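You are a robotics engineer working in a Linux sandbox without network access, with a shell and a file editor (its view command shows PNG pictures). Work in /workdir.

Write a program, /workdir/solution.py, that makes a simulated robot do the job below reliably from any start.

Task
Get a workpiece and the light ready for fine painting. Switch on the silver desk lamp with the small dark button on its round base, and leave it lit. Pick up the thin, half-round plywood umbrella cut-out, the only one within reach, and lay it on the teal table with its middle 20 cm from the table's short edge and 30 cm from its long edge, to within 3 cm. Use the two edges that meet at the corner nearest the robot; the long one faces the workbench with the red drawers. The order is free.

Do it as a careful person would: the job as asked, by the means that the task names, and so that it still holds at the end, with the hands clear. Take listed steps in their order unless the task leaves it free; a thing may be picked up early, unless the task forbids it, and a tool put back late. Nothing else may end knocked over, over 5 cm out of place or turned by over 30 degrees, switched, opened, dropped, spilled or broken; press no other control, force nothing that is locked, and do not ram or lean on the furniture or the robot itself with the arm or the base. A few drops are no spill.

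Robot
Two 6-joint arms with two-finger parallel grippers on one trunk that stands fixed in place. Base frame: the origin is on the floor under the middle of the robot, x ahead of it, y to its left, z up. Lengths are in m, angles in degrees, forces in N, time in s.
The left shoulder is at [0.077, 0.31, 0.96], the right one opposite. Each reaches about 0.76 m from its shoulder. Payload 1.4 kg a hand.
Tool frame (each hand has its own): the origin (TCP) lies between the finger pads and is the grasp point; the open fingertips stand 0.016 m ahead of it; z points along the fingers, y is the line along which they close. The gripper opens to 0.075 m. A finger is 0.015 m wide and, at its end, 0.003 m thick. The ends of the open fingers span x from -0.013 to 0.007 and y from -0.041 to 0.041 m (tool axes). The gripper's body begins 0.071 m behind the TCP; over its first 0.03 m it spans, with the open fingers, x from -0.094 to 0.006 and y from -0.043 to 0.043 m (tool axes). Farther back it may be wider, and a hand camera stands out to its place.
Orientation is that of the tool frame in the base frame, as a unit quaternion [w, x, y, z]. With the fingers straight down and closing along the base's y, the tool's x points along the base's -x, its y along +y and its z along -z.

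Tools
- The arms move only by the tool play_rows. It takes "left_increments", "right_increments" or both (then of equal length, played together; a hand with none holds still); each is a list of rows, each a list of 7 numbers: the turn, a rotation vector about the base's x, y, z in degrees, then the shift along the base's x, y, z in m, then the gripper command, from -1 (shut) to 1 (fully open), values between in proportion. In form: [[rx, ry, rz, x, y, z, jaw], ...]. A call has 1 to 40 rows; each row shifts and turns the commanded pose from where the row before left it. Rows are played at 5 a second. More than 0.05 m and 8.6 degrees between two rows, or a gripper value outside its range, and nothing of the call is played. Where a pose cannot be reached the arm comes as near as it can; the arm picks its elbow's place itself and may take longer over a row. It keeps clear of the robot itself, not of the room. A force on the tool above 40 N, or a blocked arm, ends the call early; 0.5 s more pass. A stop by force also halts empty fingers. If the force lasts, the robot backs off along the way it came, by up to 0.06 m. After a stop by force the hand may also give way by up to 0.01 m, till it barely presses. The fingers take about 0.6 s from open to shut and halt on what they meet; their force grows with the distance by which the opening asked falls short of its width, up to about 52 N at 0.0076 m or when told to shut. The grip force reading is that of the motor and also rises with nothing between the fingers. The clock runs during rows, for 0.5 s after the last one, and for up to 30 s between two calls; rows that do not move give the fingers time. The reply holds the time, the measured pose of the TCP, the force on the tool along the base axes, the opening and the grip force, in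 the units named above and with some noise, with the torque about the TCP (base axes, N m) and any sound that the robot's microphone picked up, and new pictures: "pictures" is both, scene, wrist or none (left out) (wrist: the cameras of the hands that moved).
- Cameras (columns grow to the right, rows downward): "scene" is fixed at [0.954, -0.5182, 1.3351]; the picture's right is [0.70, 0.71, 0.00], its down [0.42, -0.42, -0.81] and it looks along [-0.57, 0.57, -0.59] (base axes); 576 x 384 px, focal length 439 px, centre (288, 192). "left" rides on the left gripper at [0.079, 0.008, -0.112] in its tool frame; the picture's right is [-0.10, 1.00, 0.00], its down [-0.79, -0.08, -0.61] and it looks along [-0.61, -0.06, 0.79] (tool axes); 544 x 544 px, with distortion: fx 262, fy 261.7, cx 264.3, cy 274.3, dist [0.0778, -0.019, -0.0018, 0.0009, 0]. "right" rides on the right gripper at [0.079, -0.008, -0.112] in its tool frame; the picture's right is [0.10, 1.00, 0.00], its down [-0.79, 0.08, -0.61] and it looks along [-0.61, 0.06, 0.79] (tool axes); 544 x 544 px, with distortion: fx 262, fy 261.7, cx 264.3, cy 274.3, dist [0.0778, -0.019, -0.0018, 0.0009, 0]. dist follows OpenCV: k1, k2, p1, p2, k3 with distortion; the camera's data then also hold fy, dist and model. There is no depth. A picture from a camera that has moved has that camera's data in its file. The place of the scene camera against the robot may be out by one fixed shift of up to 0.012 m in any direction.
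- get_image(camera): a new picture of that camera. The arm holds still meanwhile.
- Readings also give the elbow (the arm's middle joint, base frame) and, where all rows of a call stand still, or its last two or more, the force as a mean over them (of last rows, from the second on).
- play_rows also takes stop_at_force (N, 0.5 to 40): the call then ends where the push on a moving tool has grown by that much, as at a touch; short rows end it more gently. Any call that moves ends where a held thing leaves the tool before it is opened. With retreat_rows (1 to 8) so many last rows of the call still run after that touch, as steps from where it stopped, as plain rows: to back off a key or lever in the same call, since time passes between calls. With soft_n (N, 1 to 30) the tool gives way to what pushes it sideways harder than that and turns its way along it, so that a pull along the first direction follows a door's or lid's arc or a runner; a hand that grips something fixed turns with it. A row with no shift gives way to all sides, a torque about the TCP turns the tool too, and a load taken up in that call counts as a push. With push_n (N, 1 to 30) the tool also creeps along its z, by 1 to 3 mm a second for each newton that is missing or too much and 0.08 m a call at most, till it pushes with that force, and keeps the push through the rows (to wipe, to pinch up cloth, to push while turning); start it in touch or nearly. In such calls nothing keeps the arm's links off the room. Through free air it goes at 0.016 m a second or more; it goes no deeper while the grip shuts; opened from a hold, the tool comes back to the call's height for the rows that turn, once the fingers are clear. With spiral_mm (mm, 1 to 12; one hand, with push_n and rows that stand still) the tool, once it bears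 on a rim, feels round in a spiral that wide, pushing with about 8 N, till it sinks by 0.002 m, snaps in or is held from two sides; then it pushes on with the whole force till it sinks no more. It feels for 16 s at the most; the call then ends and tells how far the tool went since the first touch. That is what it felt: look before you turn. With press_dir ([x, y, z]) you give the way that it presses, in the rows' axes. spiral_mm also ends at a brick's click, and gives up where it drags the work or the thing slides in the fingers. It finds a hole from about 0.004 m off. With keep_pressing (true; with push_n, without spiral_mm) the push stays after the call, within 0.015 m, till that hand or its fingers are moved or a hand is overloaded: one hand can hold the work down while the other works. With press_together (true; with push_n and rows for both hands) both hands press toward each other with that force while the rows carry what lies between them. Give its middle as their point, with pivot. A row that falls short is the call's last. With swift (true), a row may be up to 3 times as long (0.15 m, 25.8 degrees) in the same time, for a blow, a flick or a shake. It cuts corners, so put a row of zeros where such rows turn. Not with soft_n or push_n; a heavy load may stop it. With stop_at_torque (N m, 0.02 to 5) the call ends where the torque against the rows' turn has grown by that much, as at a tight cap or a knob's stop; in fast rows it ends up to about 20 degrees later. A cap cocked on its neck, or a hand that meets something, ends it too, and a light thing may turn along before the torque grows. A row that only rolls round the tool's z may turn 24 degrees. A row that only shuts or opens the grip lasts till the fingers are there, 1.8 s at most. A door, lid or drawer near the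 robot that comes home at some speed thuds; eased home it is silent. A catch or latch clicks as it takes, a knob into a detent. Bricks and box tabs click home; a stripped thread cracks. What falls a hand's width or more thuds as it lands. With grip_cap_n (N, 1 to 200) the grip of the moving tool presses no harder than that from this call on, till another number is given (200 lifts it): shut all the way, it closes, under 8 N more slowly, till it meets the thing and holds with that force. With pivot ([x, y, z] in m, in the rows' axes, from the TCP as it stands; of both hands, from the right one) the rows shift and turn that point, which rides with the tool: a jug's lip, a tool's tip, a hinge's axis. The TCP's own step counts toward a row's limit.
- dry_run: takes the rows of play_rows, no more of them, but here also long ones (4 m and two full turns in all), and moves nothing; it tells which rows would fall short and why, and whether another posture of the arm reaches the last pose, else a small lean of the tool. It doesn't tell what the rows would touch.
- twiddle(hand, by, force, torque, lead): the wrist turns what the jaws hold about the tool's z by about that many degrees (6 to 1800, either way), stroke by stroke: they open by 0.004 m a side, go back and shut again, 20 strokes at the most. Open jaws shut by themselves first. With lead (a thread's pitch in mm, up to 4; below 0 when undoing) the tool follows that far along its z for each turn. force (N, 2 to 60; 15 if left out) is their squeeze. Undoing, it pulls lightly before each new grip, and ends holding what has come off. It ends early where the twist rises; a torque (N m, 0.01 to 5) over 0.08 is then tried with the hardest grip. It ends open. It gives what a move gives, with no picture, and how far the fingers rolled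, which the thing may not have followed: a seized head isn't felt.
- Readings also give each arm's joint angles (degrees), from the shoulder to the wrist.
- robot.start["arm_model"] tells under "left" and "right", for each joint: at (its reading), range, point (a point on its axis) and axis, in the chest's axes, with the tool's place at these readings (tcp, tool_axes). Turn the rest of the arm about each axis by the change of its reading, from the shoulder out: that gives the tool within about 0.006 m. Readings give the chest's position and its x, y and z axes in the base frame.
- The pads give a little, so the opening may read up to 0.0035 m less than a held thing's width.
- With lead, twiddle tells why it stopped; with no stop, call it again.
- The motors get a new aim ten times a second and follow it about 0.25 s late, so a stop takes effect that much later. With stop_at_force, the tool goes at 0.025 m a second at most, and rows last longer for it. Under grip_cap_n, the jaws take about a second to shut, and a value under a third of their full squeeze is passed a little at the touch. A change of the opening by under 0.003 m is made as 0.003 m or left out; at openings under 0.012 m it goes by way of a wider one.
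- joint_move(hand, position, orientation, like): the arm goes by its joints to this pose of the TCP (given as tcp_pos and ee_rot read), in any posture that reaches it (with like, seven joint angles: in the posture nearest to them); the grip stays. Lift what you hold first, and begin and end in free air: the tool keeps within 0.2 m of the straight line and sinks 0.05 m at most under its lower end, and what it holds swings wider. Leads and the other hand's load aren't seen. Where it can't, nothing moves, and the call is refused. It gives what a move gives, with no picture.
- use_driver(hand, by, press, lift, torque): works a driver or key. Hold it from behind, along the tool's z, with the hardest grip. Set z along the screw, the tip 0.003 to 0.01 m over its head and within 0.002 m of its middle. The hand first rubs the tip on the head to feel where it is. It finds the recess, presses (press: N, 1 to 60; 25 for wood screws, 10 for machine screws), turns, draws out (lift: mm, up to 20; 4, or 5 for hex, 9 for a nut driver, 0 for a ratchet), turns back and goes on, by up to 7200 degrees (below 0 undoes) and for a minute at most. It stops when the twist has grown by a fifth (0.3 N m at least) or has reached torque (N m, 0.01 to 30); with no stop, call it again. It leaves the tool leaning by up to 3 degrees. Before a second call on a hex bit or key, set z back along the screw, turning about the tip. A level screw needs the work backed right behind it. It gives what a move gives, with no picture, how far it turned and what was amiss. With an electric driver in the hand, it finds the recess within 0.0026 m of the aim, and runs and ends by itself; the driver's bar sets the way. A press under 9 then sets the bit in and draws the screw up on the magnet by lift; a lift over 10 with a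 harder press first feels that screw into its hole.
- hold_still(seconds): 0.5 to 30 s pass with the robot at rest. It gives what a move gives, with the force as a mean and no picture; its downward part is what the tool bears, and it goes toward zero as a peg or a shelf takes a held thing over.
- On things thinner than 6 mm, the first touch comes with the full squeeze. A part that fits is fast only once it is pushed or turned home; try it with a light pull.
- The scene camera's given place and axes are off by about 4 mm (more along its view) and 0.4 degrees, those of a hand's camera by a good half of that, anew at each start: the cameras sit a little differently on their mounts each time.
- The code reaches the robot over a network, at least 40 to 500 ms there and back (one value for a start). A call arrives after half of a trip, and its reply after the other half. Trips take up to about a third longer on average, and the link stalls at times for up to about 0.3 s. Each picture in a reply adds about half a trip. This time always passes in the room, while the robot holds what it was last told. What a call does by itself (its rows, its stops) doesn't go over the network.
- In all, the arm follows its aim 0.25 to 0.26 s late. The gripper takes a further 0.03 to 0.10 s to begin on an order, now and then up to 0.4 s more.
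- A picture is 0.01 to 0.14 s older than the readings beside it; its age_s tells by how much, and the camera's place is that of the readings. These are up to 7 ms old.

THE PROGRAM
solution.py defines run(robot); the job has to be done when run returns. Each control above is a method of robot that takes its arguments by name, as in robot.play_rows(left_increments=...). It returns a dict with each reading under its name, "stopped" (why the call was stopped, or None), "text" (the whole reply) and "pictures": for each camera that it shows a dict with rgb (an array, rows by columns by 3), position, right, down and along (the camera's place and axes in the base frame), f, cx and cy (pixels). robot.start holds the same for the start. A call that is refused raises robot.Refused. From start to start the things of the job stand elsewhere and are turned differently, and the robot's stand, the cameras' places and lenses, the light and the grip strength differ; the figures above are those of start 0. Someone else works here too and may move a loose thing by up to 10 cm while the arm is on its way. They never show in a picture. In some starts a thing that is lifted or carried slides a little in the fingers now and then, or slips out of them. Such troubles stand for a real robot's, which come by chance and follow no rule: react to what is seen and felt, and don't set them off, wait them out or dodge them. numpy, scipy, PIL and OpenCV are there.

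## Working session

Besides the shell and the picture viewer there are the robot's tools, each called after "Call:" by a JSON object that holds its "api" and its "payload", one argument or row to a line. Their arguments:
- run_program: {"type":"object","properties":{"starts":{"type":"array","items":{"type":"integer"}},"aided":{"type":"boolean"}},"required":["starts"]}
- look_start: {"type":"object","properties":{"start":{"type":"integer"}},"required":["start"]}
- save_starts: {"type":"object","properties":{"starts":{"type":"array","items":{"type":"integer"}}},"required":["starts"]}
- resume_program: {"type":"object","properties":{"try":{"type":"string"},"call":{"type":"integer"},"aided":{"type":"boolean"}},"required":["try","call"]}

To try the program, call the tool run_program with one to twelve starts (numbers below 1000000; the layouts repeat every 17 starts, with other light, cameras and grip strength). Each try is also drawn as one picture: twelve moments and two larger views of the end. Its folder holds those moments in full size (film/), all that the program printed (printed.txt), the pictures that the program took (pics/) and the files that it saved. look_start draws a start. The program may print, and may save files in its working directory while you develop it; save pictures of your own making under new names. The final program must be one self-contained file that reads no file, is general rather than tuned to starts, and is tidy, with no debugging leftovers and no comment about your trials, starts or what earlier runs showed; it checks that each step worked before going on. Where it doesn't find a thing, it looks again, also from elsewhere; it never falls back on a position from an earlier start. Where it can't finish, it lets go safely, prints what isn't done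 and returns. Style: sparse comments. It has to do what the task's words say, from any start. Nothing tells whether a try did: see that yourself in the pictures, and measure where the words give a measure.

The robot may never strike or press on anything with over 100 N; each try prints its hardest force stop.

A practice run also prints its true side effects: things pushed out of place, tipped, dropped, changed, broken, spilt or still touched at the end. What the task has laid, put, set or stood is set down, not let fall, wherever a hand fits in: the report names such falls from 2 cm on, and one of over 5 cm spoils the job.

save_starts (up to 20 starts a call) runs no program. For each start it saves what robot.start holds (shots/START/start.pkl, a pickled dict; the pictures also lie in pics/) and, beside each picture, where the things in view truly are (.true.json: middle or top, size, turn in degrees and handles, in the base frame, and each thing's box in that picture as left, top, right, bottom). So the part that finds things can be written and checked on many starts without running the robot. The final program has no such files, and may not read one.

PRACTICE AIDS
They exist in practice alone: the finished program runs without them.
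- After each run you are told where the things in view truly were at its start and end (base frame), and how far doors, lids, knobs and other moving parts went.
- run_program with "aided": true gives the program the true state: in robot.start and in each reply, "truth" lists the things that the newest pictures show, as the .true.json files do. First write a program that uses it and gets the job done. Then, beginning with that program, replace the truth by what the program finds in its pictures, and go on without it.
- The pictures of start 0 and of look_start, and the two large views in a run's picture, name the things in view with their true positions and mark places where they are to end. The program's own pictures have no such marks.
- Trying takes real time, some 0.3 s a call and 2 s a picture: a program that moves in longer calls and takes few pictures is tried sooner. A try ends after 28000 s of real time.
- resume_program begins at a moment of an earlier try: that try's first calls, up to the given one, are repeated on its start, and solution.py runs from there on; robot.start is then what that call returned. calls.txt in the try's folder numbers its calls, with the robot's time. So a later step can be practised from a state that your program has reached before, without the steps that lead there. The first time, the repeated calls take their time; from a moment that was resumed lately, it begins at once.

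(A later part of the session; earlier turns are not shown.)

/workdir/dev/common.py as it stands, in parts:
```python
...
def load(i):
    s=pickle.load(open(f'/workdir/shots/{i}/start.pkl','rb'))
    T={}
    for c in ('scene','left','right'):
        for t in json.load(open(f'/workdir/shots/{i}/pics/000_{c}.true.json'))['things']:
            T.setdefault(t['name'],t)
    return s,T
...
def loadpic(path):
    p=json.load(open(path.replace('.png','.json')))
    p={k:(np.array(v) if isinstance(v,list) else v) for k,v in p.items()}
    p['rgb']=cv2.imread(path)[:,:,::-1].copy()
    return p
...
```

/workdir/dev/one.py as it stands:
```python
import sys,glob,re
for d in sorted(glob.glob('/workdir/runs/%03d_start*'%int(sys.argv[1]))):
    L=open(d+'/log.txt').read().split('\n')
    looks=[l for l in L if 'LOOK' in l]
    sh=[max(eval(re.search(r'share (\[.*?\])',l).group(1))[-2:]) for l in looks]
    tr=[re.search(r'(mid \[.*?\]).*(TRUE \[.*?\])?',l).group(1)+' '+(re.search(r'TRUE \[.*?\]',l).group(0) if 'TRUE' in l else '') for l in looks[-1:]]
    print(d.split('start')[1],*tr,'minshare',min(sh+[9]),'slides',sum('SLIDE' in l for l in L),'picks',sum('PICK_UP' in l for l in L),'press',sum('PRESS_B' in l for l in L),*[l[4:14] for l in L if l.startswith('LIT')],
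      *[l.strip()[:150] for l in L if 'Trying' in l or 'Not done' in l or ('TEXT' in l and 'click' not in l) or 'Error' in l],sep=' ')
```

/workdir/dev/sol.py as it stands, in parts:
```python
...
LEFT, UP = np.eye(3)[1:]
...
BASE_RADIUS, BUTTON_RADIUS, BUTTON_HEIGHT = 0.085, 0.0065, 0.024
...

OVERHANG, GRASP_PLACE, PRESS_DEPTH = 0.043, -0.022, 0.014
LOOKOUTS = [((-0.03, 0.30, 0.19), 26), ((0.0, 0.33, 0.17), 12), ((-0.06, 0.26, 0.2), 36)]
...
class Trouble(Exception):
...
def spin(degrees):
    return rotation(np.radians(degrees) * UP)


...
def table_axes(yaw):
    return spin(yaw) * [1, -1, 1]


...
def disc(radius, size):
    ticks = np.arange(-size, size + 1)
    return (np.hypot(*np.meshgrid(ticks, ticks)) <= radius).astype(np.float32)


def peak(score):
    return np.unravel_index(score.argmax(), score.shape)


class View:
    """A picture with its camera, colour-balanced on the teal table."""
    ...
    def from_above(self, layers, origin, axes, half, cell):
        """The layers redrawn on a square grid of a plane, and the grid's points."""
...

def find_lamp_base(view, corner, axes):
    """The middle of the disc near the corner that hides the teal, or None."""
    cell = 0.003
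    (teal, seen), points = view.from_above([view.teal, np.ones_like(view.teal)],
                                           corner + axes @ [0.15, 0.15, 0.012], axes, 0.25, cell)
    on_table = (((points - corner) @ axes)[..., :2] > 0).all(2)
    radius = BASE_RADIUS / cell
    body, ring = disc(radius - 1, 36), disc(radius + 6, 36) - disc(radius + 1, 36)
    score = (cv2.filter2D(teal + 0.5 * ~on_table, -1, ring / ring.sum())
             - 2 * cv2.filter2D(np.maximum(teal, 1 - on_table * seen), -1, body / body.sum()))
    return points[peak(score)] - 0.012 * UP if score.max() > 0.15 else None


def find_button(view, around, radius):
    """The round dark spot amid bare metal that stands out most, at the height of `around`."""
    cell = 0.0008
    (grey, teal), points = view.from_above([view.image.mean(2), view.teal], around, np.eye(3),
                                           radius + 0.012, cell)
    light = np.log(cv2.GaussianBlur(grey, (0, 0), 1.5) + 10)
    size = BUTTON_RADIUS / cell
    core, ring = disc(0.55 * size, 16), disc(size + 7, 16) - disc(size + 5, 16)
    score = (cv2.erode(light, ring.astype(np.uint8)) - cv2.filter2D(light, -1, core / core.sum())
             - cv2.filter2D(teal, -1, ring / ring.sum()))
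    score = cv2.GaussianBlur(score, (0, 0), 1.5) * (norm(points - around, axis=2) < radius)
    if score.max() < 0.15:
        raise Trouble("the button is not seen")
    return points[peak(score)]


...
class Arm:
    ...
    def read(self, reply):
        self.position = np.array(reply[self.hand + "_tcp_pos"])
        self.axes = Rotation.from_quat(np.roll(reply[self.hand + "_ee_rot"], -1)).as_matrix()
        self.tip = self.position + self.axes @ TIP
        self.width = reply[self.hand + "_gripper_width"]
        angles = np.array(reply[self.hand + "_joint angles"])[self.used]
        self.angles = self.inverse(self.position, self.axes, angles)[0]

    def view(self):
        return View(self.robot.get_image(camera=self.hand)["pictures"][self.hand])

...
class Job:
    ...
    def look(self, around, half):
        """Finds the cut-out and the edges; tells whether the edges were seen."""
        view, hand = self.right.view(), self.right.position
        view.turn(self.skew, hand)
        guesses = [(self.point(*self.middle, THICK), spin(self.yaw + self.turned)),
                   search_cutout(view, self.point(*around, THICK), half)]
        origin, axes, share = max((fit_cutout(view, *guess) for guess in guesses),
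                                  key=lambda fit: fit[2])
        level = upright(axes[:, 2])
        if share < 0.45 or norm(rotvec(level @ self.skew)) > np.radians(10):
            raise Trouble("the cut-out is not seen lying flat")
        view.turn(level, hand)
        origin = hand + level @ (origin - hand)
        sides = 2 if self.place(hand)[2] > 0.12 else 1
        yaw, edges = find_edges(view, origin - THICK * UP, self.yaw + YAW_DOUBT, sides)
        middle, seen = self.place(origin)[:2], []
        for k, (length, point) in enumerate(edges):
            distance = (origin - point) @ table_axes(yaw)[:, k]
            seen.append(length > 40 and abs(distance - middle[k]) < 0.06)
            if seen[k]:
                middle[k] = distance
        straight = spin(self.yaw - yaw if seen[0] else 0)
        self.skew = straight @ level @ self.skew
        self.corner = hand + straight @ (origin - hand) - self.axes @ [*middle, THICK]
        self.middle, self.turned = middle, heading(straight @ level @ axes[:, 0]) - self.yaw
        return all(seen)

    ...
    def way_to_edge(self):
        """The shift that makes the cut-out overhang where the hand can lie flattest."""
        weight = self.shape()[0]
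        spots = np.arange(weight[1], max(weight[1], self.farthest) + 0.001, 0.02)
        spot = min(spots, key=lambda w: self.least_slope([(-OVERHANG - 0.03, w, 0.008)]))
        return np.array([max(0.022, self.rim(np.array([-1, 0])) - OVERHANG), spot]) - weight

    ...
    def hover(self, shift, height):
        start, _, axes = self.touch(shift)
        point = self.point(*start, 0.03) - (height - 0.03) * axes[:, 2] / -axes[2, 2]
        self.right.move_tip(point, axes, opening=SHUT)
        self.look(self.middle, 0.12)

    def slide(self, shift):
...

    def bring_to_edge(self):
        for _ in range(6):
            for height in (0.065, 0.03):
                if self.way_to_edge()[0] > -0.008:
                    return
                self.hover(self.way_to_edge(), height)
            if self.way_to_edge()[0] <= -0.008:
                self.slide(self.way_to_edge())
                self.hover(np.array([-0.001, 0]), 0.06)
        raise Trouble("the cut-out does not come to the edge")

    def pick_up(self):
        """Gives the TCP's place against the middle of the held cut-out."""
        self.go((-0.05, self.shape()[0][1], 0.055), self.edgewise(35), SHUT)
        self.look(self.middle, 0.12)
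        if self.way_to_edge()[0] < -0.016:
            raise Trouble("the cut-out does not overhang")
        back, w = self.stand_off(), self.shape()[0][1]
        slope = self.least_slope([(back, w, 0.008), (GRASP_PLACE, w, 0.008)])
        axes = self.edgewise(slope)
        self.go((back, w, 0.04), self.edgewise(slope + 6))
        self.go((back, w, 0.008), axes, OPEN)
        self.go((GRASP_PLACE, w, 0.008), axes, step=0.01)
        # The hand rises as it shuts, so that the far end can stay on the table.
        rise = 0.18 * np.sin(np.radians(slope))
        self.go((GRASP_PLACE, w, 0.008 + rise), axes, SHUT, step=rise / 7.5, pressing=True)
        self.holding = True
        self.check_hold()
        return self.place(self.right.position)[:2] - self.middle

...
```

```bash
cd /workdir/dev; python - <<'E'
s=open('sol.py').read()
def rep(a,b):
    global s
    assert s.count(a)==1,(s.count(a),a)
    s=s.replace(a,b)
i=s.index('def find_lamp_base');j=s.index('def find_button')
s=s[:i]+'''def find_lamp_base(view, corner, axes):
    """The middle of the round thing near the corner that hides the teal, or None."""
    cell, n, height = 0.003, 32, 0.012
    (teal, seen), points = view.from_above([view.teal, np.ones_like(view.teal)],
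                                           corner + axes @ [0.15, 0.15, height], axes, 0.25, cell)
    hidden = (1 - teal) * seen * (((points - corner) @ axes)[..., :2] > 0).all(2)

    def around(image, radius):
        return np.array([np.roll(image, np.round(radius / cell * spin(angle)[:2, 0]).astype(int),
                                 (0, 1)) for angle in range(0, 360, 6)])

    rim = (around(hidden, BASE_RADIUS - 0.005) * around(teal, BASE_RADIUS + 0.005)).mean(0)
    body = disc(BASE_RADIUS / cell - 3, n)
    score = (rim * cv2.filter2D(hidden, -1, body / body.sum()) ** 2)[n:-n, n:-n]
    return points[n:-n, n:-n][peak(score)] - height * UP if score.max() > 0.15 else None


'''+s[j:]
i=s.index('    def bring_to_edge');j=s.index('    def pick_up')
s=s[:i]+'''    def bring_to_edge(self):
        for _ in range(8):
            self.hover(self.way_to_edge(), 0.06)
            if self.way_to_edge()[0] > -0.01:
                return
            expected = self.middle
            self.hover(self.way_to_edge(), 0.03)
            if norm(self.middle - expected) < 0.02:
                self.slide(self.way_to_edge())
        raise Trouble("the cut-out does not come to the edge")

'''+s[j:]
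rep('OVERHANG, GRASP_PLACE, PRESS_DEPTH = 0.043,','OVERHANG, GRASP_PLACE, PRESS_DEPTH = 0.045,')
rep('if share < 0.45 or','if share < 0.5 or')
rep('self.way_to_edge()[0] < -0.016','self.way_to_edge()[0] < -0.018')
open('sol.py','w').write(s)
E
cat > t15.py <<'E'
from common import *
from sol import *
res=[]
for f,p,A,c in pickle.load(open('surveys.pkl','rb')):
    v=View(loadpic(f));v.position,v.axes=p,A
    res.append((find_lamp_base(v,c,table_axes(45))-c)@table_axes(45))
print(np.min(res,0),np.max(res,0))
E
python t15.py
```

```text
[0.078 0.09  0.   ] [0.084 0.093 0.   ]
```

Call:
{"api": "run_program", "payload": {
  "starts": [11,16,200,201,202,203,204,205],
  "aided": true
}}

```text
start 11: the program ran to its end; ended at 92 s after 50 calls; force stops 0; side effects: none; picture: runs/026_start11/film.png
truly, at the start (base frame, m): desk lamp switch middle [0.333, 0.143, 0.782], slid to -0.0 (shut 0.0, open 0.002); wooden umbrella middle [0.569, -0.159, 0.761], turned 45.0 degrees; craft table middle [1.426, 0.413, 0.739], turned 45.0 degrees; desk lamp cord middle [0.475, 0.277, 0.768]; desk lamp plug middle [0.553, 0.366, 0.845], turned 45.0 degrees; desk lamp middle [0.395, 0.085, 0.988], turned 80.0 degrees; art brush middle [0.712, -0.114, 0.853], turned 44.0 degrees; art brush middle [0.721, -0.123, 0.853], turned 46.0 degrees; glue bottle middle [0.75, 0.254, 0.847], turned 55.0 degrees; ink pad middle [0.672, -0.248, 0.768], turned 45.0 degrees; ball of twine middle [0.728, 0.417, 0.795], turned 45.0 degrees; brush pot middle [0.728, -0.106, 0.818], turned 45.0 degrees; water jug middle [0.742, 0.078, 0.865], turned -115.0 degrees
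truly, at the end (base frame, m): desk lamp switch middle [0.333, 0.143, 0.782], slid to -0.0 (shut 0.0, open 0.002); wooden umbrella middle [0.52, 0.037, 0.761], turned 46.0 degrees; craft table middle [1.426, 0.413, 0.739], turned 45.0 degrees; desk lamp middle [0.395, 0.085, 0.988], turned 80.0 degrees; desk lamp cord middle [0.475, 0.277, 0.768]; desk lamp plug middle [0.553, 0.366, 0.845], turned 45.0 degrees; art brush middle [0.712, -0.114, 0.853], turned 43.0 degrees; art brush middle [0.721, -0.123, 0.853], turned 47.0 degrees; brush pot middle [0.728, -0.106, 0.818], turned 45.0 degrees; ink pad middle [0.672, -0.248, 0.768], turned 45.0 degrees; glue bottle middle [0.75, 0.254, 0.847], turned 55.0 degrees; water jug middle [0.742, 0.078, 0.865], turned -115.0 degrees
truly, parts that move: desk lamp switch slides from 0 (shut) to 2 (open) mm: -0 at the start, -0 to 2 on the way, -0 at the end
The cut-out lies 19.2 cm from the short edge and 29.7 cm from the long edge.
The lamp is lit.

start 16: the program ran to its end; ended at 96 s after 52 calls; force stops 0; side effects: none; picture: runs/026_start16/film.png
truly, at the start (base frame, m): desk lamp switch middle [0.333, 0.143, 0.782], slid to -0.0 (shut 0.0, open 0.002); wooden umbrella middle [0.552, -0.159, 0.761], turned 45.0 degrees; craft table middle [1.426, 0.413, 0.739], turned 45.0 degrees; desk lamp middle [0.395, 0.085, 0.988], turned 80.0 degrees; desk lamp cord middle [0.475, 0.277, 0.768]; desk lamp plug middle [0.553, 0.366, 0.845], turned 45.0 degrees; water jug middle [0.742, 0.078, 0.865], turned -115.0 degrees; glue bottle middle [0.75, 0.254, 0.847], turned 55.0 degrees; art brush middle [0.712, -0.114, 0.853], turned 44.0 degrees; ball of twine middle [0.728, 0.417, 0.795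], turned 45.0 degrees; art brush middle [0.721, -0.123, 0.853], turned 46.0 degrees; ink pad middle [0.672, -0.248, 0.768], turned 45.0 degrees
truly, at the end (base frame, m): desk lamp switch middle [0.333, 0.143, 0.782], slid to -0.0 (shut 0.0, open 0.002); wooden umbrella middle [0.515, 0.038, 0.761], turned 43.0 degrees; craft table middle [1.426, 0.413, 0.739], turned 45.0 degrees; desk lamp middle [0.395, 0.085, 0.988], turned 80.0 degrees; desk lamp cord middle [0.475, 0.277, 0.768]; desk lamp plug middle [0.553, 0.366, 0.845], turned 45.0 degrees; art brush middle [0.712, -0.114, 0.853], turned 43.0 degrees; art brush middle [0.721, -0.123, 0.853], turned 47.0 degrees; brush pot middle [0.728, -0.106, 0.818], turned 45.0 degrees; ink pad middle [0.672, -0.248, 0.768], turned 45.0 degrees; glue bottle middle [0.75, 0.254, 0.847], turned 55.0 degrees; water jug middle [0.742, 0.078, 0.865], turned -115.0 degrees
truly, parts that move: desk lamp switch slides from 0 (shut) to 2 (open) mm: -0 at the start, -0 to 1.9 on the way, -0 at the end
The cut-out lies 18.9 cm from the short edge and 29.3 cm from the long edge.
The lamp is lit.

start 200: the program ran to its end; ended at 85 s after 49 calls; force stops 0; side effects: none; picture: runs/026_start200/film.png
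truly, at the start (base frame, m): desk lamp switch middle [0.403, 0.143, 0.782], slid to -0.0 (shut 0.0, open 0.002); wooden umbrella middle [0.643, -0.122, 0.761], turned 45.0 degrees; craft table middle [1.496, 0.413, 0.739], turned 45.0 degrees; desk lamp middle [0.466, 0.085, 0.988], turned 80.0 degrees; desk lamp cord middle [0.546, 0.277, 0.768]; desk lamp plug middle [0.624, 0.366, 0.845], turned 45.0 degrees; art brush middle [0.782, -0.114, 0.853], turned 44.0 degrees; art brush middle [0.791, -0.123, 0.853], turned 46.0 degrees
truly, at the end (base frame, m): desk lamp switch middle [0.403, 0.143, 0.782], slid to -0.0 (shut 0.0, open 0.002); wooden umbrella middle [0.593, 0.044, 0.761], turned 45.0 degrees; craft table middle [1.496, 0.413, 0.739], turned 45.0 degrees; desk lamp middle [0.466, 0.085, 0.988], turned 80.0 degrees; desk lamp cord middle [0.546, 0.277, 0.768]; desk lamp plug middle [0.624, 0.366, 0.845], turned 45.0 degrees; art brush middle [0.782, -0.114, 0.853], turned 43.0 degrees; art brush middle [0.791, -0.123, 0.853], turned 47.0 degrees; brush pot middle [0.799, -0.106, 0.818], turned 45.0 degrees; ink pad middle [0.743, -0.248, 0.768], turned 45.0 degrees; glue bottle middle [0.82, 0.254, 0.847], turned 55.0 degrees; water jug middle [0.813, 0.078, 0.865], turned -115.0 degrees; ball of twine middle [0.799, 0.417, 0.795], turned 45.0 degrees
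truly, parts that move: desk lamp switch slides from 0 (shut) to 2 (open) mm: -0 at the start, -0 to 0.9 on the way, -0 at the end
The cut-out lies 19.9 cm from the short edge and 29.4 cm from the long edge.
The lamp is lit.

start 201: the program ran to its end; ended at 92 s after 53 calls; force stops 0; side effects: none; picture: runs/026_start201/film.png
truly, at the start (base frame, m): desk lamp switch middle [0.368, 0.108, 0.782], slid to -0.0 (shut 0.0, open 0.002); wooden umbrella middle [0.576, -0.185, 0.761], turned 45.0 degrees; craft table middle [1.461, 0.377, 0.739], turned 45.0 degrees; desk lamp middle [0.431, 0.05, 0.988], turned 80.0 degrees; desk lamp cord middle [0.511, 0.241, 0.768]; desk lamp plug middle [0.588, 0.331, 0.845], turned 45.0 degrees; water jug middle [0.778, 0.042, 0.865], turned -115.0 degrees; glue bottle middle [0.785, 0.219, 0.847], turned 55.0 degrees
truly, at the end (base frame, m): desk lamp switch middle [0.368, 0.108, 0.782], slid to -0.0 (shut 0.0, open 0.002); wooden umbrella middle [0.556, 0.008, 0.761], turned 43.0 degrees; craft table middle [1.461, 0.377, 0.739], turned 45.0 degrees; desk lamp middle [0.431, 0.05, 0.988], turned 80.0 degrees; desk lamp cord middle [0.511, 0.241, 0.768]; desk lamp plug middle [0.588, 0.331, 0.845], turned 45.0 degrees; art brush middle [0.747, -0.149, 0.853], turned 43.0 degrees; art brush middle [0.756, -0.158, 0.853], turned 47.0 degrees; brush pot middle [0.764, -0.142, 0.818], turned 45.0 degrees; ink pad middle [0.707, -0.283, 0.768], turned 45.0 degrees; glue bottle middle [0.785, 0.219, 0.847], turned 55.0 degrees; water jug middle [0.778, 0.042, 0.865], turned -115.0 degrees; ball of twine middle [0.764, 0.382, 0.795], turned 45.0 degrees
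truly, parts that move: desk lamp switch slides from 0 (shut) to 2 (open) mm: -0 at the start, -0 to 0.9 on the way, -0 at the end
The cut-out lies 19.6 cm from the short edge and 29.3 cm from the long edge.
The lamp is lit.

start 202: the program ran to its end; ended at 86 s after 50 calls; force stops 0; side effects: none; picture: runs/026_start202/film.png
truly, at the start (base frame, m): desk lamp switch middle [0.333, 0.143, 0.782], slid to -0.0 (shut 0.0, open 0.002); wooden umbrella middle [0.576, -0.112, 0.761], turned 45.0 degrees; craft table middle [1.426, 0.413, 0.739], turned 45.0 degrees; desk lamp middle [0.395, 0.085, 0.988], turned 80.0 degrees; desk lamp cord middle [0.475, 0.277, 0.768]; desk lamp plug middle [0.553, 0.366, 0.845], turned 45.0 degrees; art brush middle [0.712, -0.114, 0.853], turned 44.0 degrees; art brush middle [0.721, -0.123, 0.853], turned 46.0 degrees; ink pad middle [0.672, -0.248, 0.768], turned 45.0 degrees; brush pot middle [0.728, -0.106, 0.818], turned 45.0 degrees; water jug middle [0.742, 0.078, 0.865], turned -115.0 degrees; glue bottle middle [0.75, 0.254, 0.847], turned 55.0 degrees
truly, at the end (base frame, m): desk lamp switch middle [0.333, 0.143, 0.782], slid to -0.0 (shut 0.0, open 0.002); wooden umbrella middle [0.542, 0.052, 0.761], turned 47.0 degrees; craft table middle [1.426, 0.413, 0.739], turned 45.0 degrees; desk lamp middle [0.395, 0.085, 0.988], turned 80.0 degrees; desk lamp cord middle [0.475, 0.277, 0.768]; desk lamp plug middle [0.553, 0.366, 0.845], turned 45.0 degrees; art brush middle [0.712, -0.114, 0.853], turned 43.0 degrees; art brush middle [0.721, -0.123, 0.853], turned 47.0 degrees; brush pot middle [0.728, -0.106, 0.818], turned 45.0 degrees; ink pad middle [0.672, -0.248, 0.768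], turned 45.0 degrees; glue bottle middle [0.75, 0.254, 0.847], turned 55.0 degrees; water jug middle [0.742, 0.078, 0.865], turned -115.0 degrees; ball of twine middle [0.728, 0.417, 0.795], turned 45.0 degrees
truly, parts that move: desk lamp switch slides from 0 (shut) to 2 (open) mm: -0 at the start, -0 to 1.4 on the way, -0 at the end
The cut-out lies 21.8 cm from the short edge and 30.4 cm from the long edge.
The lamp is lit.

start 203: the program ran to its end; ended at 91 s after 51 calls; force stops 0; side effects: none; picture: runs/026_start203/film.png
truly, at the start (base frame, m): desk lamp switch middle [0.333, 0.143, 0.782], slid to -0.0 (shut 0.0, open 0.002); wooden umbrella middle [0.552, -0.159, 0.761], turned 45.0 degrees; craft table middle [1.426, 0.413, 0.739], turned 45.0 degrees; desk lamp middle [0.395, 0.085, 0.988], turned 80.0 degrees; desk lamp cord middle [0.475, 0.277, 0.768]; desk lamp plug middle [0.553, 0.366, 0.845], turned 45.0 degrees; water jug middle [0.742, 0.078, 0.865], turned -115.0 degrees; glue bottle middle [0.75, 0.254, 0.847], turned 55.0 degrees; ball of twine middle [0.728, 0.417, 0.795], turned 45.0 degrees; art brush middle [0.712, -0.114, 0.853], turned 44.0 degrees; art brush middle [0.721, -0.123, 0.853], turned 46.0 degrees; brush pot middle [0.728, -0.106, 0.818], turned 45.0 degrees; ink pad middle [0.672, -0.248, 0.768], turned 45.0 degrees
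truly, at the end (base frame, m): desk lamp switch middle [0.333, 0.143, 0.782], slid to -0.0 (shut 0.0, open 0.002); wooden umbrella middle [0.511, 0.036, 0.761], turned 43.0 degrees; craft table middle [1.426, 0.413, 0.739], turned 45.0 degrees; desk lamp middle [0.395, 0.085, 0.988], turned 80.0 degrees; desk lamp cord middle [0.475, 0.277, 0.768]; desk lamp plug middle [0.553, 0.366, 0.845], turned 45.0 degrees; art brush middle [0.712, -0.114, 0.853], turned 43.0 degrees; art brush middle [0.721, -0.123, 0.853], turned 47.0 degrees; brush pot middle [0.728, -0.106, 0.818], turned 45.0 degrees; ink pad middle [0.672, -0.248, 0.768], turned 45.0 degrees; glue bottle middle [0.75, 0.254, 0.847], turned 55.0 degrees; water jug middle [0.742, 0.078, 0.865], turned -115.0 degrees
truly, parts that move: desk lamp switch slides from 0 (shut) to 2 (open) mm: -0 at the start, -0 to 2 on the way, -0 at the end
The cut-out lies 18.4 cm from the short edge and 29.2 cm from the long edge.
The lamp is lit.

start 204: the program ran to its end; ended at 91 s after 48 calls; force stops 0; side effects: none; picture: runs/026_start204/film.png
truly, at the start (base frame, m): desk lamp switch middle [0.439, 0.108, 0.782], slid to -0.0 (shut 0.0, open 0.002); wooden umbrella middle [0.657, -0.201, 0.761], turned 45.0 degrees; craft table middle [1.532, 0.377, 0.739], turned 45.0 degrees; desk lamp middle [0.501, 0.05, 0.988], turned 80.0 degrees; desk lamp cord middle [0.581, 0.241, 0.768]; desk lamp plug middle [0.659, 0.331, 0.845], turned 45.0 degrees
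truly, at the end (base frame, m): desk lamp switch middle [0.439, 0.108, 0.782], slid to -0.0 (shut 0.0, open 0.002); wooden umbrella middle [0.641, 0.011, 0.761], turned 47.0 degrees; craft table middle [1.532, 0.377, 0.739], turned 45.0 degrees; desk lamp middle [0.501, 0.05, 0.988], turned 80.0 degrees; desk lamp cord middle [0.581, 0.241, 0.768]; desk lamp plug middle [0.659, 0.331, 0.845], turned 45.0 degrees; art brush middle [0.818, -0.149, 0.853], turned 43.0 degrees; art brush middle [0.827, -0.158, 0.853], turned 47.0 degrees; brush pot middle [0.834, -0.142, 0.818], turned 45.0 degrees; ink pad middle [0.778, -0.283, 0.768], turned 45.0 degrees; glue bottle middle [0.856, 0.219, 0.847], turned 55.0 degrees; water jug middle [0.849, 0.042, 0.865], turned -115.0 degrees; ball of twine middle [0.834, 0.382, 0.795], turned 45.0 degrees
truly, parts that move: desk lamp switch slides from 0 (shut) to 2 (open) mm: -0 at the start, -0 to 1.1 on the way, -0 at the end
The cut-out lies 21.0 cm from the short edge and 30.2 cm from the long edge.
The lamp is lit.

start 205: the program ran to its end; ended at 87 s after 49 calls; force stops 0; side effects: none; picture: runs/026_start205/film.png
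truly, at the start (base frame, m): desk lamp switch middle [0.403, 0.143, 0.782], slid to -0.0 (shut 0.0, open 0.002); wooden umbrella middle [0.607, -0.151, 0.761], turned 45.0 degrees; craft table middle [1.496, 0.413, 0.739], turned 45.0 degrees; desk lamp middle [0.466, 0.085, 0.988], turned 80.0 degrees; desk lamp cord middle [0.546, 0.277, 0.768]; desk lamp plug middle [0.624, 0.366, 0.845], turned 45.0 degrees
truly, at the end (base frame, m): desk lamp switch middle [0.403, 0.143, 0.782], slid to -0.0 (shut 0.0, open 0.002); wooden umbrella middle [0.599, 0.046, 0.761], turned 44.0 degrees; craft table middle [1.496, 0.413, 0.739], turned 45.0 degrees; desk lamp middle [0.466, 0.085, 0.988], turned 80.0 degrees; desk lamp cord middle [0.546, 0.277, 0.768]; desk lamp plug middle [0.624, 0.366, 0.845], turned 45.0 degrees; art brush middle [0.782, -0.114, 0.853], turned 43.0 degrees; art brush middle [0.791, -0.123, 0.853], turned 47.0 degrees; brush pot middle [0.799, -0.106, 0.818], turned 45.0 degrees; ink pad middle [0.743, -0.248, 0.768], turned 45.0 degrees; glue bottle middle [0.82, 0.254, 0.847], turned 55.0 degrees; water jug middle [0.813, 0.078, 0.865], turned -115.0 degrees; ball of twine middle [0.799, 0.417, 0.795], turned 45.0 degrees
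truly, parts that move: desk lamp switch slides from 0 (shut) to 2 (open) mm: -0 at the start, -0 to 0.8 on the way, -0 at the end
The cut-out lies 20.5 cm from the short edge and 29.7 cm from the long edge.
The lamp is lit.
```

```bash
cd /workdir; python dev/one.py 26
```

```text
11 mid [192 297] TRUE [193 299 1] minshare 0.66 slides 1 picks 1 press 1 True 0.74 
16 mid [189 293] TRUE [191 295 1] minshare 0.72 slides 1 picks 1 press 1 True 0.77 
200 mid [199 294] TRUE [201 296 1] minshare 0.79 slides 1 picks 1 press 1 True 0.75 
201 mid [196 293] TRUE [199 295 1] minshare 0.65 slides 1 picks 1 press 1 True 0.74 
202 mid [218 304] TRUE [220 304 1] minshare 0.75 slides 1 picks 1 press 1 True 0.73 
203 mid [184 292] TRUE [186 294 1] minshare 0.73 slides 1 picks 1 press 1 True 0.77 
204 mid [210 302] TRUE [211 303 1] minshare 0.71 slides 1 picks 1 press 1 True 0.7 [
205 mid [205 297] TRUE [206 299 1] minshare 0.8 slides 1 picks 1 press 1 True 0.72 
```

```bash
cd /workdir; cat solution.py; echo ------; cat dev/dbg.py; echo -----; sed -n 1,380p dev/sol.py
```

```text
import sys
sys.path.insert(0,'/workdir/dev')
import dbg
dbg.PICS=False
run=dbg.run
------
import sys,time,pickle,traceback
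sys.path.insert(0,'/workdir/dev')
import numpy as np
import sol
from sol import *
np.set_printoptions(precision=4, suppress=True, linewidth=220)
U=np.array([1,1,0])/2**.5; W=np.array([1,-1,0])/2**.5
LOG=open('log.txt','w',buffering=1)
def log(*a): print(*a,file=LOG)
sol.print=lambda *a:(log('PRINT',*a),print(*a))
S=dict(truth={},n=0,job=None,Q=[],c=None)
def mm(v): return '['+' '.join('%.0f'%(1000*x) for x in np.ravel(v))+']'
def umb():
    t=S['truth'].get('wooden umbrella')
    if not t or S['c'] is None: return ''
    p=np.array(t['centre'])-S['c'];return 'TRUE %s y%s t%s'%(mm([p@U,p@W,p[2]]),t['yaw']-45,t.get('tilt'))
class Proxy:
    def __init__(s,r): s.r=r;s.start=r.start;s.Refused=r.Refused;s.note(r.start)
    def note(s,rep):
        for t in rep.get('truth',[]): S['truth'][t['name']]=t
        if S['c'] is None and 'craft table' in S['truth']:
            c=np.array(S['truth']['craft table']['centre']);c[2]=0.76;S['c']=c-1.1*U-0.674*W
        S['last']=rep
        extra=[l for l in rep['text'].split('\n') if not l.startswith(('t:','left_','right_','taken','chest','right joints','left joints'))]
        if extra and rep is not s.start: log('   TEXT',S['n'],extra)
        if 'left_joint angles' in rep: S['Q'].append((S['n'],rep['left_joint angles'],rep['right_joint angles']))
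        return rep
    def __getattr__(s,name):
        def f(**kw):
            S['n']+=1
            if PICS and name=='play_rows': kw['pictures']='both'
            return s.note(getattr(s.r,name)(**kw))
        return f
PICS=False
def wrap(cls,name,after=None,before=None):
    f=getattr(cls,name)
    def g(*a,**k):
        if before: before(*a,**k)
        r=f(*a,**k)
        if after: after(r,*a,**k)
        return r
    setattr(cls,name,g)
def moved(r,a,p,R,*x,**k):
    j=S['job'];rep=S['last']
    log('  %3d %s at %s err %s rot %s F %s w %.4f sag %s %s'%(S['n'],a.hand[0],mm(j.place(a.position)) if j.corner is not None else '',mm((a.position-p)@(j.axes if j.axes is not None else np.eye(3))),np.degrees(rotvec(a.axes@R.T)).round(1),rep[a.hand+'_ft_force'],a.width,a.sag.round(1),'P' if k.get('pressing') else ''),umb() if PICS else '')
wrap(Arm,'move',moved)
wrap(sol,'fit_cutout',lambda r,*a:S.setdefault('sh',[]).append(float(round(r[2],2))))
wrap(sol,'find_edges',lambda r,*a:S.__setitem__('ed',[e[0] for e in r[1]]))
def looked(r,j,*a):
    log(' LOOK',S['n'],'share',S.pop('sh'),'edges',S['ed'],r,'mid',mm(j.middle),'y%.1f'%((j.turned+180)%360-180),umb(),'skew',np.degrees(rotvec(j.skew)).round(1),'dc',mm((j.corner-S['c'])@j.axes) if S['c'] is not None else mm(j.corner))
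wrap(Job,'look',looked)
wrap(Job,'find_table',lambda r,j:log('TABLE yaw %.1f'%j.yaw,mm((j.corner-S['c'])@j.axes) if S['c'] is not None else mm(j.corner)))
wrap(Job,'find_lamp',lambda r,j:log('BASE',mm(j.place(r[0]))))
def btn(r,*a):
    t=S['truth'].get('desk lamp switch');log(' BUTTON',S['n'],mm(r-t['handles'][0]) if t else mm(r))
wrap(sol,'find_button',btn)
def lit(r,b,n):
    rise=(warmth(n.raw)-warmth(b.raw))[b.teal];log('LIT',r,np.mean(rise>0.08).round(2),np.percentile(rise,[25,50,75,90]).round(2))
wrap(sol,'lit_since',lit)
for n in ('survey','slide','pick_up','carry','lay_down','withdraw','press_button'):
    wrap(Job,n,before=lambda j,*a,n=n,**k:log(n.upper(),mm(a[0]) if n in('slide','carry') else ''))
wrap(Job,'__init__',lambda r,j,*a:S.__setitem__('job',j))
def run(robot):
    try: sol.run(Proxy(robot))
    except Exception: log(traceback.format_exc());raise
    finally: pickle.dump(S['Q'],open('q.pkl','wb'))
-----
"""Lays the plywood umbrella in its place on the teal table, then switches on the desk lamp.

The cut-out is too thin to pinch off the table, so the right hand slides it part way over the
short edge and takes it by its faces. The lamp comes last, as its light washes out the wood.
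A place on the table is (distance from the short edge, distance from the long edge, height).
"""
import cv2
import numpy as np
from numpy.linalg import norm
from scipy.interpolate import CubicSpline
from scipy.optimize import least_squares
from scipy.spatial.transform import Rotation

LEFT, UP = np.eye(3)[1:]
GOAL = np.array([0.2, 0.3])
NEAR_ENOUGH = 0.02

TABLE_HEIGHT, SLAB = 0.76, 0.042
TEAL = np.array([125.0, 182.0, 194.0])
BASE_RADIUS, BUTTON_RADIUS, BUTTON_HEIGHT = 0.085, 0.0065, 0.024
THICK = 0.003
WEIGHT = np.array([-0.007, -0.001, 0.0])
# The cut-out's edge in mm from its middle: the arc, then the three scallops.
OUTLINE = [
    [(-93.6, -40.5), (-92.3, -28.7), (-90.5, -17), (-87.9, -5.4), (-84.2, 5.9), (-79.2, 16.5),
     (-72.2, 26), (-63.5, 34), (-53.3, 40.3), (-42.2, 44.6), (-30.6, 47.8), (-18.8, 49.2),
     (-6.9, 47.9), (4.7, 45.1), (16.1, 41.6), (26.9, 36.6), (37.1, 30.4), (46.8, 23.4),
     (56.3, 16.2), (65, 8), (73.1, -0.8), (80.5, -10.3), (86.7, -20.5), (92.5, -31.1),
     (96.1, -42.7)],
    [(92.9, -45), (85.6, -38.8), (77.6, -33.2), (68.2, -29.9), (58.4, -29.8), (48.8, -31.5),
     (39.9, -35.2), (32.7, -41.5), (28.5, -49.9)],
    [(27.4, -48.9), (19.8, -40.3), (9.7, -34.2), (-1.8, -32.6), (-13.1, -33.1), (-22.9, -38.9),
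     (-31.3, -46.5)],
    [(-31.3, -45.7), (-39, -39.6), (-47, -33.5), (-56.7, -30.3), (-66.9, -30.1), (-76.3, -33.3),
     (-84.4, -39), (-91.2, -46.2)],
]

SHUT, OPEN = 0.0, 0.075
TIP = np.array([0.0, 0.0, 0.016])
FRICTION = np.array([0.2, 0.8, 0.3, 0.25, 0.32, 0.22])  # degrees by which each joint trails
MARGIN = np.array([2, 2, 11, 2.5, 2, 2])  # degrees kept from each joint's limits
YAW_DOUBT = np.arange(-8.0, 9.0)

OVERHANG, GRASP_PLACE, PRESS_DEPTH = 0.045, -0.022, 0.014
LOOKOUTS = [((-0.03, 0.30, 0.19), 26), ((0.0, 0.33, 0.17), 12), ((-0.06, 0.26, 0.2), 36)]
# Setting down: the lower fingertip's way back and height, the fingers' slope and their opening.
RELEASE = [(0.0, 0.04, 24, 0.02), (0.005, 0.025, 32, 0.04), (0.012, 0.01, 42, 0.06),
           (0.025, 0.003, 45, 0.06), (0.05, 0.003, 45, 0.06)]
RELEASE_CREEP = 0.015


class Trouble(Exception):
    pass


def rotation(vector):
    return Rotation.from_rotvec(vector).as_matrix()


def rotvec(axes):
    return Rotation.from_matrix(axes).as_rotvec()


def spin(degrees):
    return rotation(np.radians(degrees) * UP)


def heading(v):
    return np.degrees(np.arctan2(v[1], v[0]))


def unit(v):
    return v / (norm(v, axis=-1, keepdims=True) + 1e-12)


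def upright(normal):
    axis = np.cross(normal, UP)
    return rotation(unit(axis) * np.arctan2(norm(axis), normal[2]))


def table_axes(yaw):
    return spin(yaw) * [1, -1, 1]


def tool_axes(yaw, tilt, twist=0):
    """Fingers tilted from straight down toward the heading `yaw`, and twisted about themselves."""
    return spin(yaw) @ rotation(-np.radians(tilt) * LEFT) @ np.diag([-1, 1, -1]) @ spin(twist)


def outline_samples(step=0.002):
    points, normals = [], []
    for curve in OUTLINE:
        knots = np.c_[np.array(curve) / 1000, np.zeros(len(curve))]
        t = np.r_[0, np.cumsum(norm(np.diff(knots, axis=0), axis=1))]
        spline, s = CubicSpline(t, knots), np.arange(step / 2, t[-1], step)
        points.append(spline(s))
        normals.append(np.cross(UP, unit(spline(s, 1))))
    return np.vstack(points), np.vstack(normals)


EDGE, EDGE_NORMAL = outline_samples()


def sample(image, uv):
    uv = uv.astype(np.float32)
    return cv2.remap(image, uv[..., 0], uv[..., 1], cv2.INTER_LINEAR)


def warmth(c):
    return (c[..., 0] - c[..., 2]) / (c[..., 0] + c[..., 2] + 10)


def disc(radius, size):
    ticks = np.arange(-size, size + 1)
    return (np.hypot(*np.meshgrid(ticks, ticks)) <= radius).astype(np.float32)


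def peak(score):
    return np.unravel_index(score.argmax(), score.shape)


class View:
    """A picture with its camera, colour-balanced on the teal table."""

    def __init__(self, picture):
        self.position = np.array(picture["position"], float)
        self.axes = np.c_[picture["right"], picture["down"], picture["along"]]
        self.focal = np.array([picture["f"], picture.get("fy", picture["f"])])
        self.centre = np.array([picture["cx"], picture["cy"]])
        self.dist = np.array(picture.get("dist", np.zeros(5)), float)
        self.raw = np.asarray(picture["rgb"], np.float32)
        soft = cv2.GaussianBlur(self.raw, (0, 0), 1.0)
        r, g, b = np.moveaxis(soft, 2, 0)
        cloth = (g > 1.2 * r) & (b > 1.2 * r) & (b < 1.3 * g) & (g > 90)
        gain = TEAL / np.median(soft[cloth], 0) if cloth.sum() > 500 else np.ones(3)
        self.image = self.raw * gain.astype(np.float32)
        soft *= gain.astype(np.float32)
        r, g, b = np.moveaxis(soft, 2, 0)
        warm = warmth(soft)
        self.table = (warm < -0.09) & (g > 1.15 * r) & (b < 1.3 * g) & (g > 45)
        self.teal = (warm < -0.09) & (g > 1.15 * r) & (b < 1.35 * g) & (g > 95)
        self.wood = (warm > 0.02) & (warm < 0.25) & (g > 125) & (g > b) & (r > 0.98 * g)

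    def turn(self, by, about):
        self.position, self.axes = about + by @ (self.position - about), by @ self.axes

    def project(self, points):
        d = (points - self.position) @ self.axes
        x, y = np.moveaxis(d[..., :2] / np.maximum(d[..., 2:], 1e-3), -1, 0)
        k1, k2, p1, p2, k3 = self.dist
        r2 = np.minimum(x * x + y * y, 3.0)
        g = 1 + r2 * (k1 + r2 * (k2 + r2 * k3))
        bent = [x * g + 2 * p1 * x * y + p2 * (r2 + 2 * x * x),
                y * g + p1 * (r2 + 2 * y * y) + 2 * p2 * x * y]
        return np.clip(np.stack(bent, -1) * self.focal + self.centre, -1e4, 1e4)

    def rays(self, uv):
        flat = ((np.asarray(uv, float) - self.centre) / self.focal).reshape(-1, 1, 2)
        flat = cv2.undistortPoints(flat, np.eye(3), self.dist).reshape(-1, 2)
        return unit(np.c_[flat, np.ones(len(flat))] @ self.axes.T)

    def inside(self, uv, margin):
        size = np.array(self.raw.shape[1::-1])
        return ((uv >= margin) & (uv <= size - 1 - margin)).all(-1)

    def from_above(self, layers, origin, axes, half, cell):
        """The layers redrawn on a square grid of a plane, and the grid's points."""
        ticks = np.arange(-round(half / cell), round(half / cell) + 1) * cell
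        x, y = np.meshgrid(ticks, ticks)
        points = origin + x[..., None] * axes[:, 0] + y[..., None] * axes[:, 1]
        uv = self.project(points)
        return [sample(layer.astype(np.float32), uv) for layer in layers], points


def find_edges(view, near, yaws, sides=2):
    """The table's yaw, and for its short and its long edge the length in pixels and a point."""
    mask = cv2.morphologyEx(view.table.astype(np.uint8), cv2.MORPH_OPEN, np.ones((3, 3)))
    height = view.position[2] - near[2]
    points, inward = [np.zeros((0, 3))], [np.zeros((0, 3))]
    for contour in cv2.findContours(mask, cv2.RETR_EXTERNAL, cv2.CHAIN_APPROX_NONE)[0]:
        if len(contour) > 100:
            rays = view.rays(contour[:, 0])
            p = view.position - rays * height / np.minimum(rays[:, 2:], -0.01)
            keep = view.inside(contour[:, 0], 3) & (norm(p - near, axis=1) < 0.65)
            points.append(p[keep])
            inward.append(np.cross(UP, unit(np.roll(p, -5, 0) - np.roll(p, 5, 0)))[keep])
    points, inward = np.vstack(points), np.vstack(inward)

    def line(way):
        facing = points[inward @ way > 0.95]
        depth = facing @ way
        close = np.abs(depth[:, None] - depth) < 0.003
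        return facing[close[close.sum(1).argmax()]] if len(facing) else near[None]

    def lines(yaw):
        return [line(way) for way in table_axes(yaw).T[:sides]]

    def misfit(x):
        return np.concatenate([(p - p.mean(0)) @ way for p, way in zip(found, table_axes(x[0]).T)])

    yaw = max(yaws, key=lambda yaw: sum(map(len, lines(yaw))))
    found = lines(yaw)
    yaw = least_squares(misfit, [yaw]).x[0]
    edges = []
    for p, way in zip(found, table_axes(yaw).T):
        # Seen from beyond the table, the teal ends at the slab's lower edge.
        beyond = max(0, (p.mean(0) - view.position) @ way)
        edges.append((len(p), p.mean(0) + way * beyond * SLAB / height))
    return yaw, edges


def search_cutout(view, around, half):
    """The level pose at which the outline best covers wood amid teal."""
    cell, n = 0.003, 42
    (wood, teal), points = view.from_above([view.wood, view.teal], around, np.eye(3),
                                           half + n * cell, cell)
    found = []
    for yaw in range(0, 360, 5):
        body = np.zeros((2 * n + 1, 2 * n + 1), np.uint8)
        corners = (EDGE @ spin(yaw).T)[:, :2] / cell + n
        cv2.fillPoly(body, [np.round(corners * 16).astype(np.int32)], 1, shift=4)
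        ring = (cv2.dilate(body, np.ones((9, 9), np.uint8)) - body).astype(np.float32)
        body = body.astype(np.float32)
        score = cv2.filter2D(wood, -1, body - 1.5 * ring) + cv2.filter2D(teal, -1, ring / 5 - body)
        score = score[n:-n, n:-n] / body.sum()
        found.append((score.max(), points[n:-n, n:-n][peak(score)], spin(yaw)))
    return max(found, key=lambda pose: pose[0])[1:]


def cutout_edges(view, origin, axes, reach):
    """Where the wood's top face ends in the picture, near each point of the outline."""
    points = origin + EDGE @ axes.T
    uv = view.project(points)
    tangent = unit(view.project(points + 5e-4 * np.cross(EDGE_NORMAL, UP) @ axes.T) - uv)
    normal = tangent[:, ::-1] * [-1, 1]
    outward = view.project(points + 5e-4 * EDGE_NORMAL @ axes.T) - uv
    normal *= np.sign((outward * normal).sum(1))[:, None]
    steps = np.arange(-reach - 4, reach + 4.01, 0.5)
    line = uv[:, None] + steps[:, None] * normal[:, None]
    c = sum(sample(view.image, line + k * tangent[:, None]) for k in (-1, 0, 1)) / 3
    face = sample(view.image, view.project(origin + 0.6 * EDGE @ axes.T)[None])[0]
    light = max(120, np.percentile(face[:, 0] * (warmth(face) > 0.01), 75))
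    m = len(steps) - 16
    inner = (c[:, 2:2 + m] + c[:, 4:4 + m]) / 2
    change = (c[:, 11:11 + m] + c[:, 12:12 + m]) / 2 - inner
    drop = np.maximum(-change[..., 0], 0) + np.maximum(change[..., 2] - change[..., 0], 0) / 2
    score = (norm(c[:, 9:9 + m] - c[:, 7:7 + m], axis=2)
             * np.clip((warmth(inner) + 0.02) / 0.06, 0, 1)
             * np.clip((inner[..., 0] / light - 0.55) / 0.2, 0, 1)
             * np.clip(4 * drop / light, 0, 1)
             * (1 - 0.4 * (steps[8:8 + m] / reach) ** 2))
    i, j = np.arange(len(uv)), score.argmax(1)
    window = c[i[:, None], j[:, None] + np.arange(4, 13)]
    slope = np.clip(np.diff((window * change[i, j][:, None]).sum(2), axis=1), 0, None) ** 2
    offset = steps[j + 8] + slope @ np.arange(-1.75, 2, 0.5) / (slope.sum(1) + 1e-9)
    near, far = inner[i, j] + change[i, j], c[i, j + 16]
    finger = (far.max(1) < 0.5 * light) & (warmth(far) < 0.03) & (warmth(near) < 0.05)
    found = uv + offset[:, None] * normal
    return found, normal, (score[i, j] > 0.06 * light) & ~finger & view.inside(found, 4)


def fit_cutout(view, origin, axes):
    """Refines the pose of the top face; also gives the share of the outline that agrees."""
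    def pose(x):
        return origin + 0.03 * x[:3], rotation(0.1 * x[3:]) @ axes

    def misfit(x):
        middle, turned = pose(x)
        miss = ((view.project(middle + EDGE[ok] @ turned.T) - found[ok]) * normal[ok]).sum(1)
        return np.r_[miss, x * reach / 3]

    x = np.zeros(6)
    for doubt in (0.016, 0.01, 0.007, 0.004, 0.0026, 0.002):
        reach = max(3, round(doubt * view.focal[0] / norm(origin - view.position)))
        found, normal, ok = cutout_edges(view, *pose(x), reach)
        x = least_squares(misfit, x, loss="cauchy", f_scale=reach / 5, max_nfev=25).x
    return *pose(x), np.sum(np.abs(misfit(x)[:-6]) < 1) / len(EDGE)


def find_lamp_base(view, corner, axes):
    """The middle of the round thing near the corner that hides the teal, or None."""
    cell, n, height = 0.003, 32, 0.012
    (teal, seen), points = view.from_above([view.teal, np.ones_like(view.teal)],
                                           corner + axes @ [0.15, 0.15, height], axes, 0.25, cell)
    hidden = (1 - teal) * seen * (((points - corner) @ axes)[..., :2] > 0).all(2)

    def around(image, radius):
        return np.array([np.roll(image, np.round(radius / cell * spin(angle)[:2, 0]).astype(int),
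                                 (0, 1)) for angle in range(0, 360, 6)])

    rim = (around(hidden, BASE_RADIUS - 0.005) * around(teal, BASE_RADIUS + 0.005)).mean(0)
    body = disc(BASE_RADIUS / cell - 3, n)
    score = (rim * cv2.filter2D(hidden, -1, body / body.sum()) ** 2)[n:-n, n:-n]
    return points[n:-n, n:-n][peak(score)] - height * UP if score.max() > 0.15 else None


def find_button(view, around, radius):
    """The round dark spot amid bare metal that stands out most, at the height of `around`."""
    cell = 0.0008
    (grey, teal), points = view.from_above([view.image.mean(2), view.teal], around, np.eye(3),
                                           radius + 0.012, cell)
    light = np.log(cv2.GaussianBlur(grey, (0, 0), 1.5) + 10)
    size = BUTTON_RADIUS / cell
    core, ring = disc(0.55 * size, 16), disc(size + 7, 16) - disc(size + 5, 16)
    score = (cv2.erode(light, ring.astype(np.uint8)) - cv2.filter2D(light, -1, core / core.sum())
             - cv2.filter2D(teal, -1, ring / ring.sum()))
    score = cv2.GaussianBlur(score, (0, 0), 1.5) * (norm(points - around, axis=2) < radius)
    if score.max() < 0.15:
        raise Trouble("the button is not seen")
    return points[peak(score)]


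def lit_since(before, now):
    rise = (warmth(now.raw) - warmth(before.raw))[before.teal]
    return rise.size > 0 and np.mean(rise > 0.08) > 0.15


class Arm:
    """One arm, with the friction and the sag of its joints fed forward into the rows."""

    def __init__(self, robot, hand):
        self.robot, self.hand = robot, hand
        model = robot.start["arm_model"][hand]
        origin, chest = np.array(robot.start["chest position"]), np.array(robot.start["chest axes"])
        self.used = np.ptp(model["range"], axis=1) > 0
        zero, limits, points, hinges = (np.array(model[key])[self.used]
                                        for key in ("at", "range", "point", "axis"))
        self.zero, self.low, self.high = zero, limits[:, 0] + MARGIN, limits[:, 1] - MARGIN
        self.points, self.hinges = origin + points @ chest, unit(hinges @ chest)
        self.home = origin + model["tcp"] @ chest, (model["tool_axes"] @ chest).T
        self.sag, self.lag, self.opening = np.zeros(6), np.zeros(6), OPEN
        self.read(robot.start)
        self.target = self.command = self.position, self.axes

    def read(self, reply):
        self.position = np.array(reply[self.hand + "_tcp_pos"])
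        self.axes = Rotation.from_quat(np.roll(reply[self.hand + "_ee_rot"], -1)).as_matrix()
        self.tip = self.position + self.axes @ TIP
        self.width = reply[self.hand + "_gripper_width"]
        angles = np.array(reply[self.hand + "_joint angles"])[self.used]
        self.angles = self.inverse(self.position, self.axes, angles)[0]

    def view(self):
        return View(self.robot.get_image(camera=self.hand)["pictures"][self.hand])

    def forward(self, angles):
        turned, shift, points, hinges = np.eye(3), np.zeros(3), [], []
        turns = rotation(self.hinges * np.radians(angles - self.zero)[:, None])
        for point, hinge, turn in zip(self.points, self.hinges, turns):
            points.append(shift + turned @ point)
            hinges.append(turned @ hinge)
            shift, turned = shift + turned @ (point - turn @ point), turned @ turn
        position = shift + turned @ self.home[0]
        jacobian = np.c_[np.cross(hinges, position - points), 0.2 * np.array(hinges)].T
        return position, turned @ self.home[1], jacobian

    def inverse(self, position, axes, angles):
        """The joint angles that come nearest to the pose, and by how much they miss it."""
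        for _ in range(60):
            at, turned, jacobian = self.forward(angles)
            error = np.r_[position - at, 0.2 * rotvec(axes @ turned.T)]
            if norm(error) < 1e-5:
                break
            pull = jacobian.T @ error
            jacobian = jacobian * np.where(pull > 0, angles < self.high, angles > self.low)
            normal = jacobian.T @ jacobian + 1e-4 * np.eye(6)
            step = np.degrees(np.linalg.solve(normal, jacobian.T @ error))
            angles = np.clip(angles + step / max(1, norm(step) / 20), self.low, self.high)
        return angles, norm(error)

    def reaches(self, position, axes):
        return self.inverse(position, axes, self.angles)[1] < 5e-4

    def move(self, position, axes, opening=None, step=0.03, pressing=False):
        """Goes straight to the pose. Unless it is pressing, the hand first sheds any load."""
        start, turned = self.target if pressing else (self.position, self.axes)
        shift, turn = position - start, rotvec(axes @ turned.T)
        n = int(max(norm(shift) / step, np.degrees(norm(turn)) / min(6, 400 * step))) + 1
        path = [self.angles]
        for share in np.linspace(0, 1, n + 1):
```

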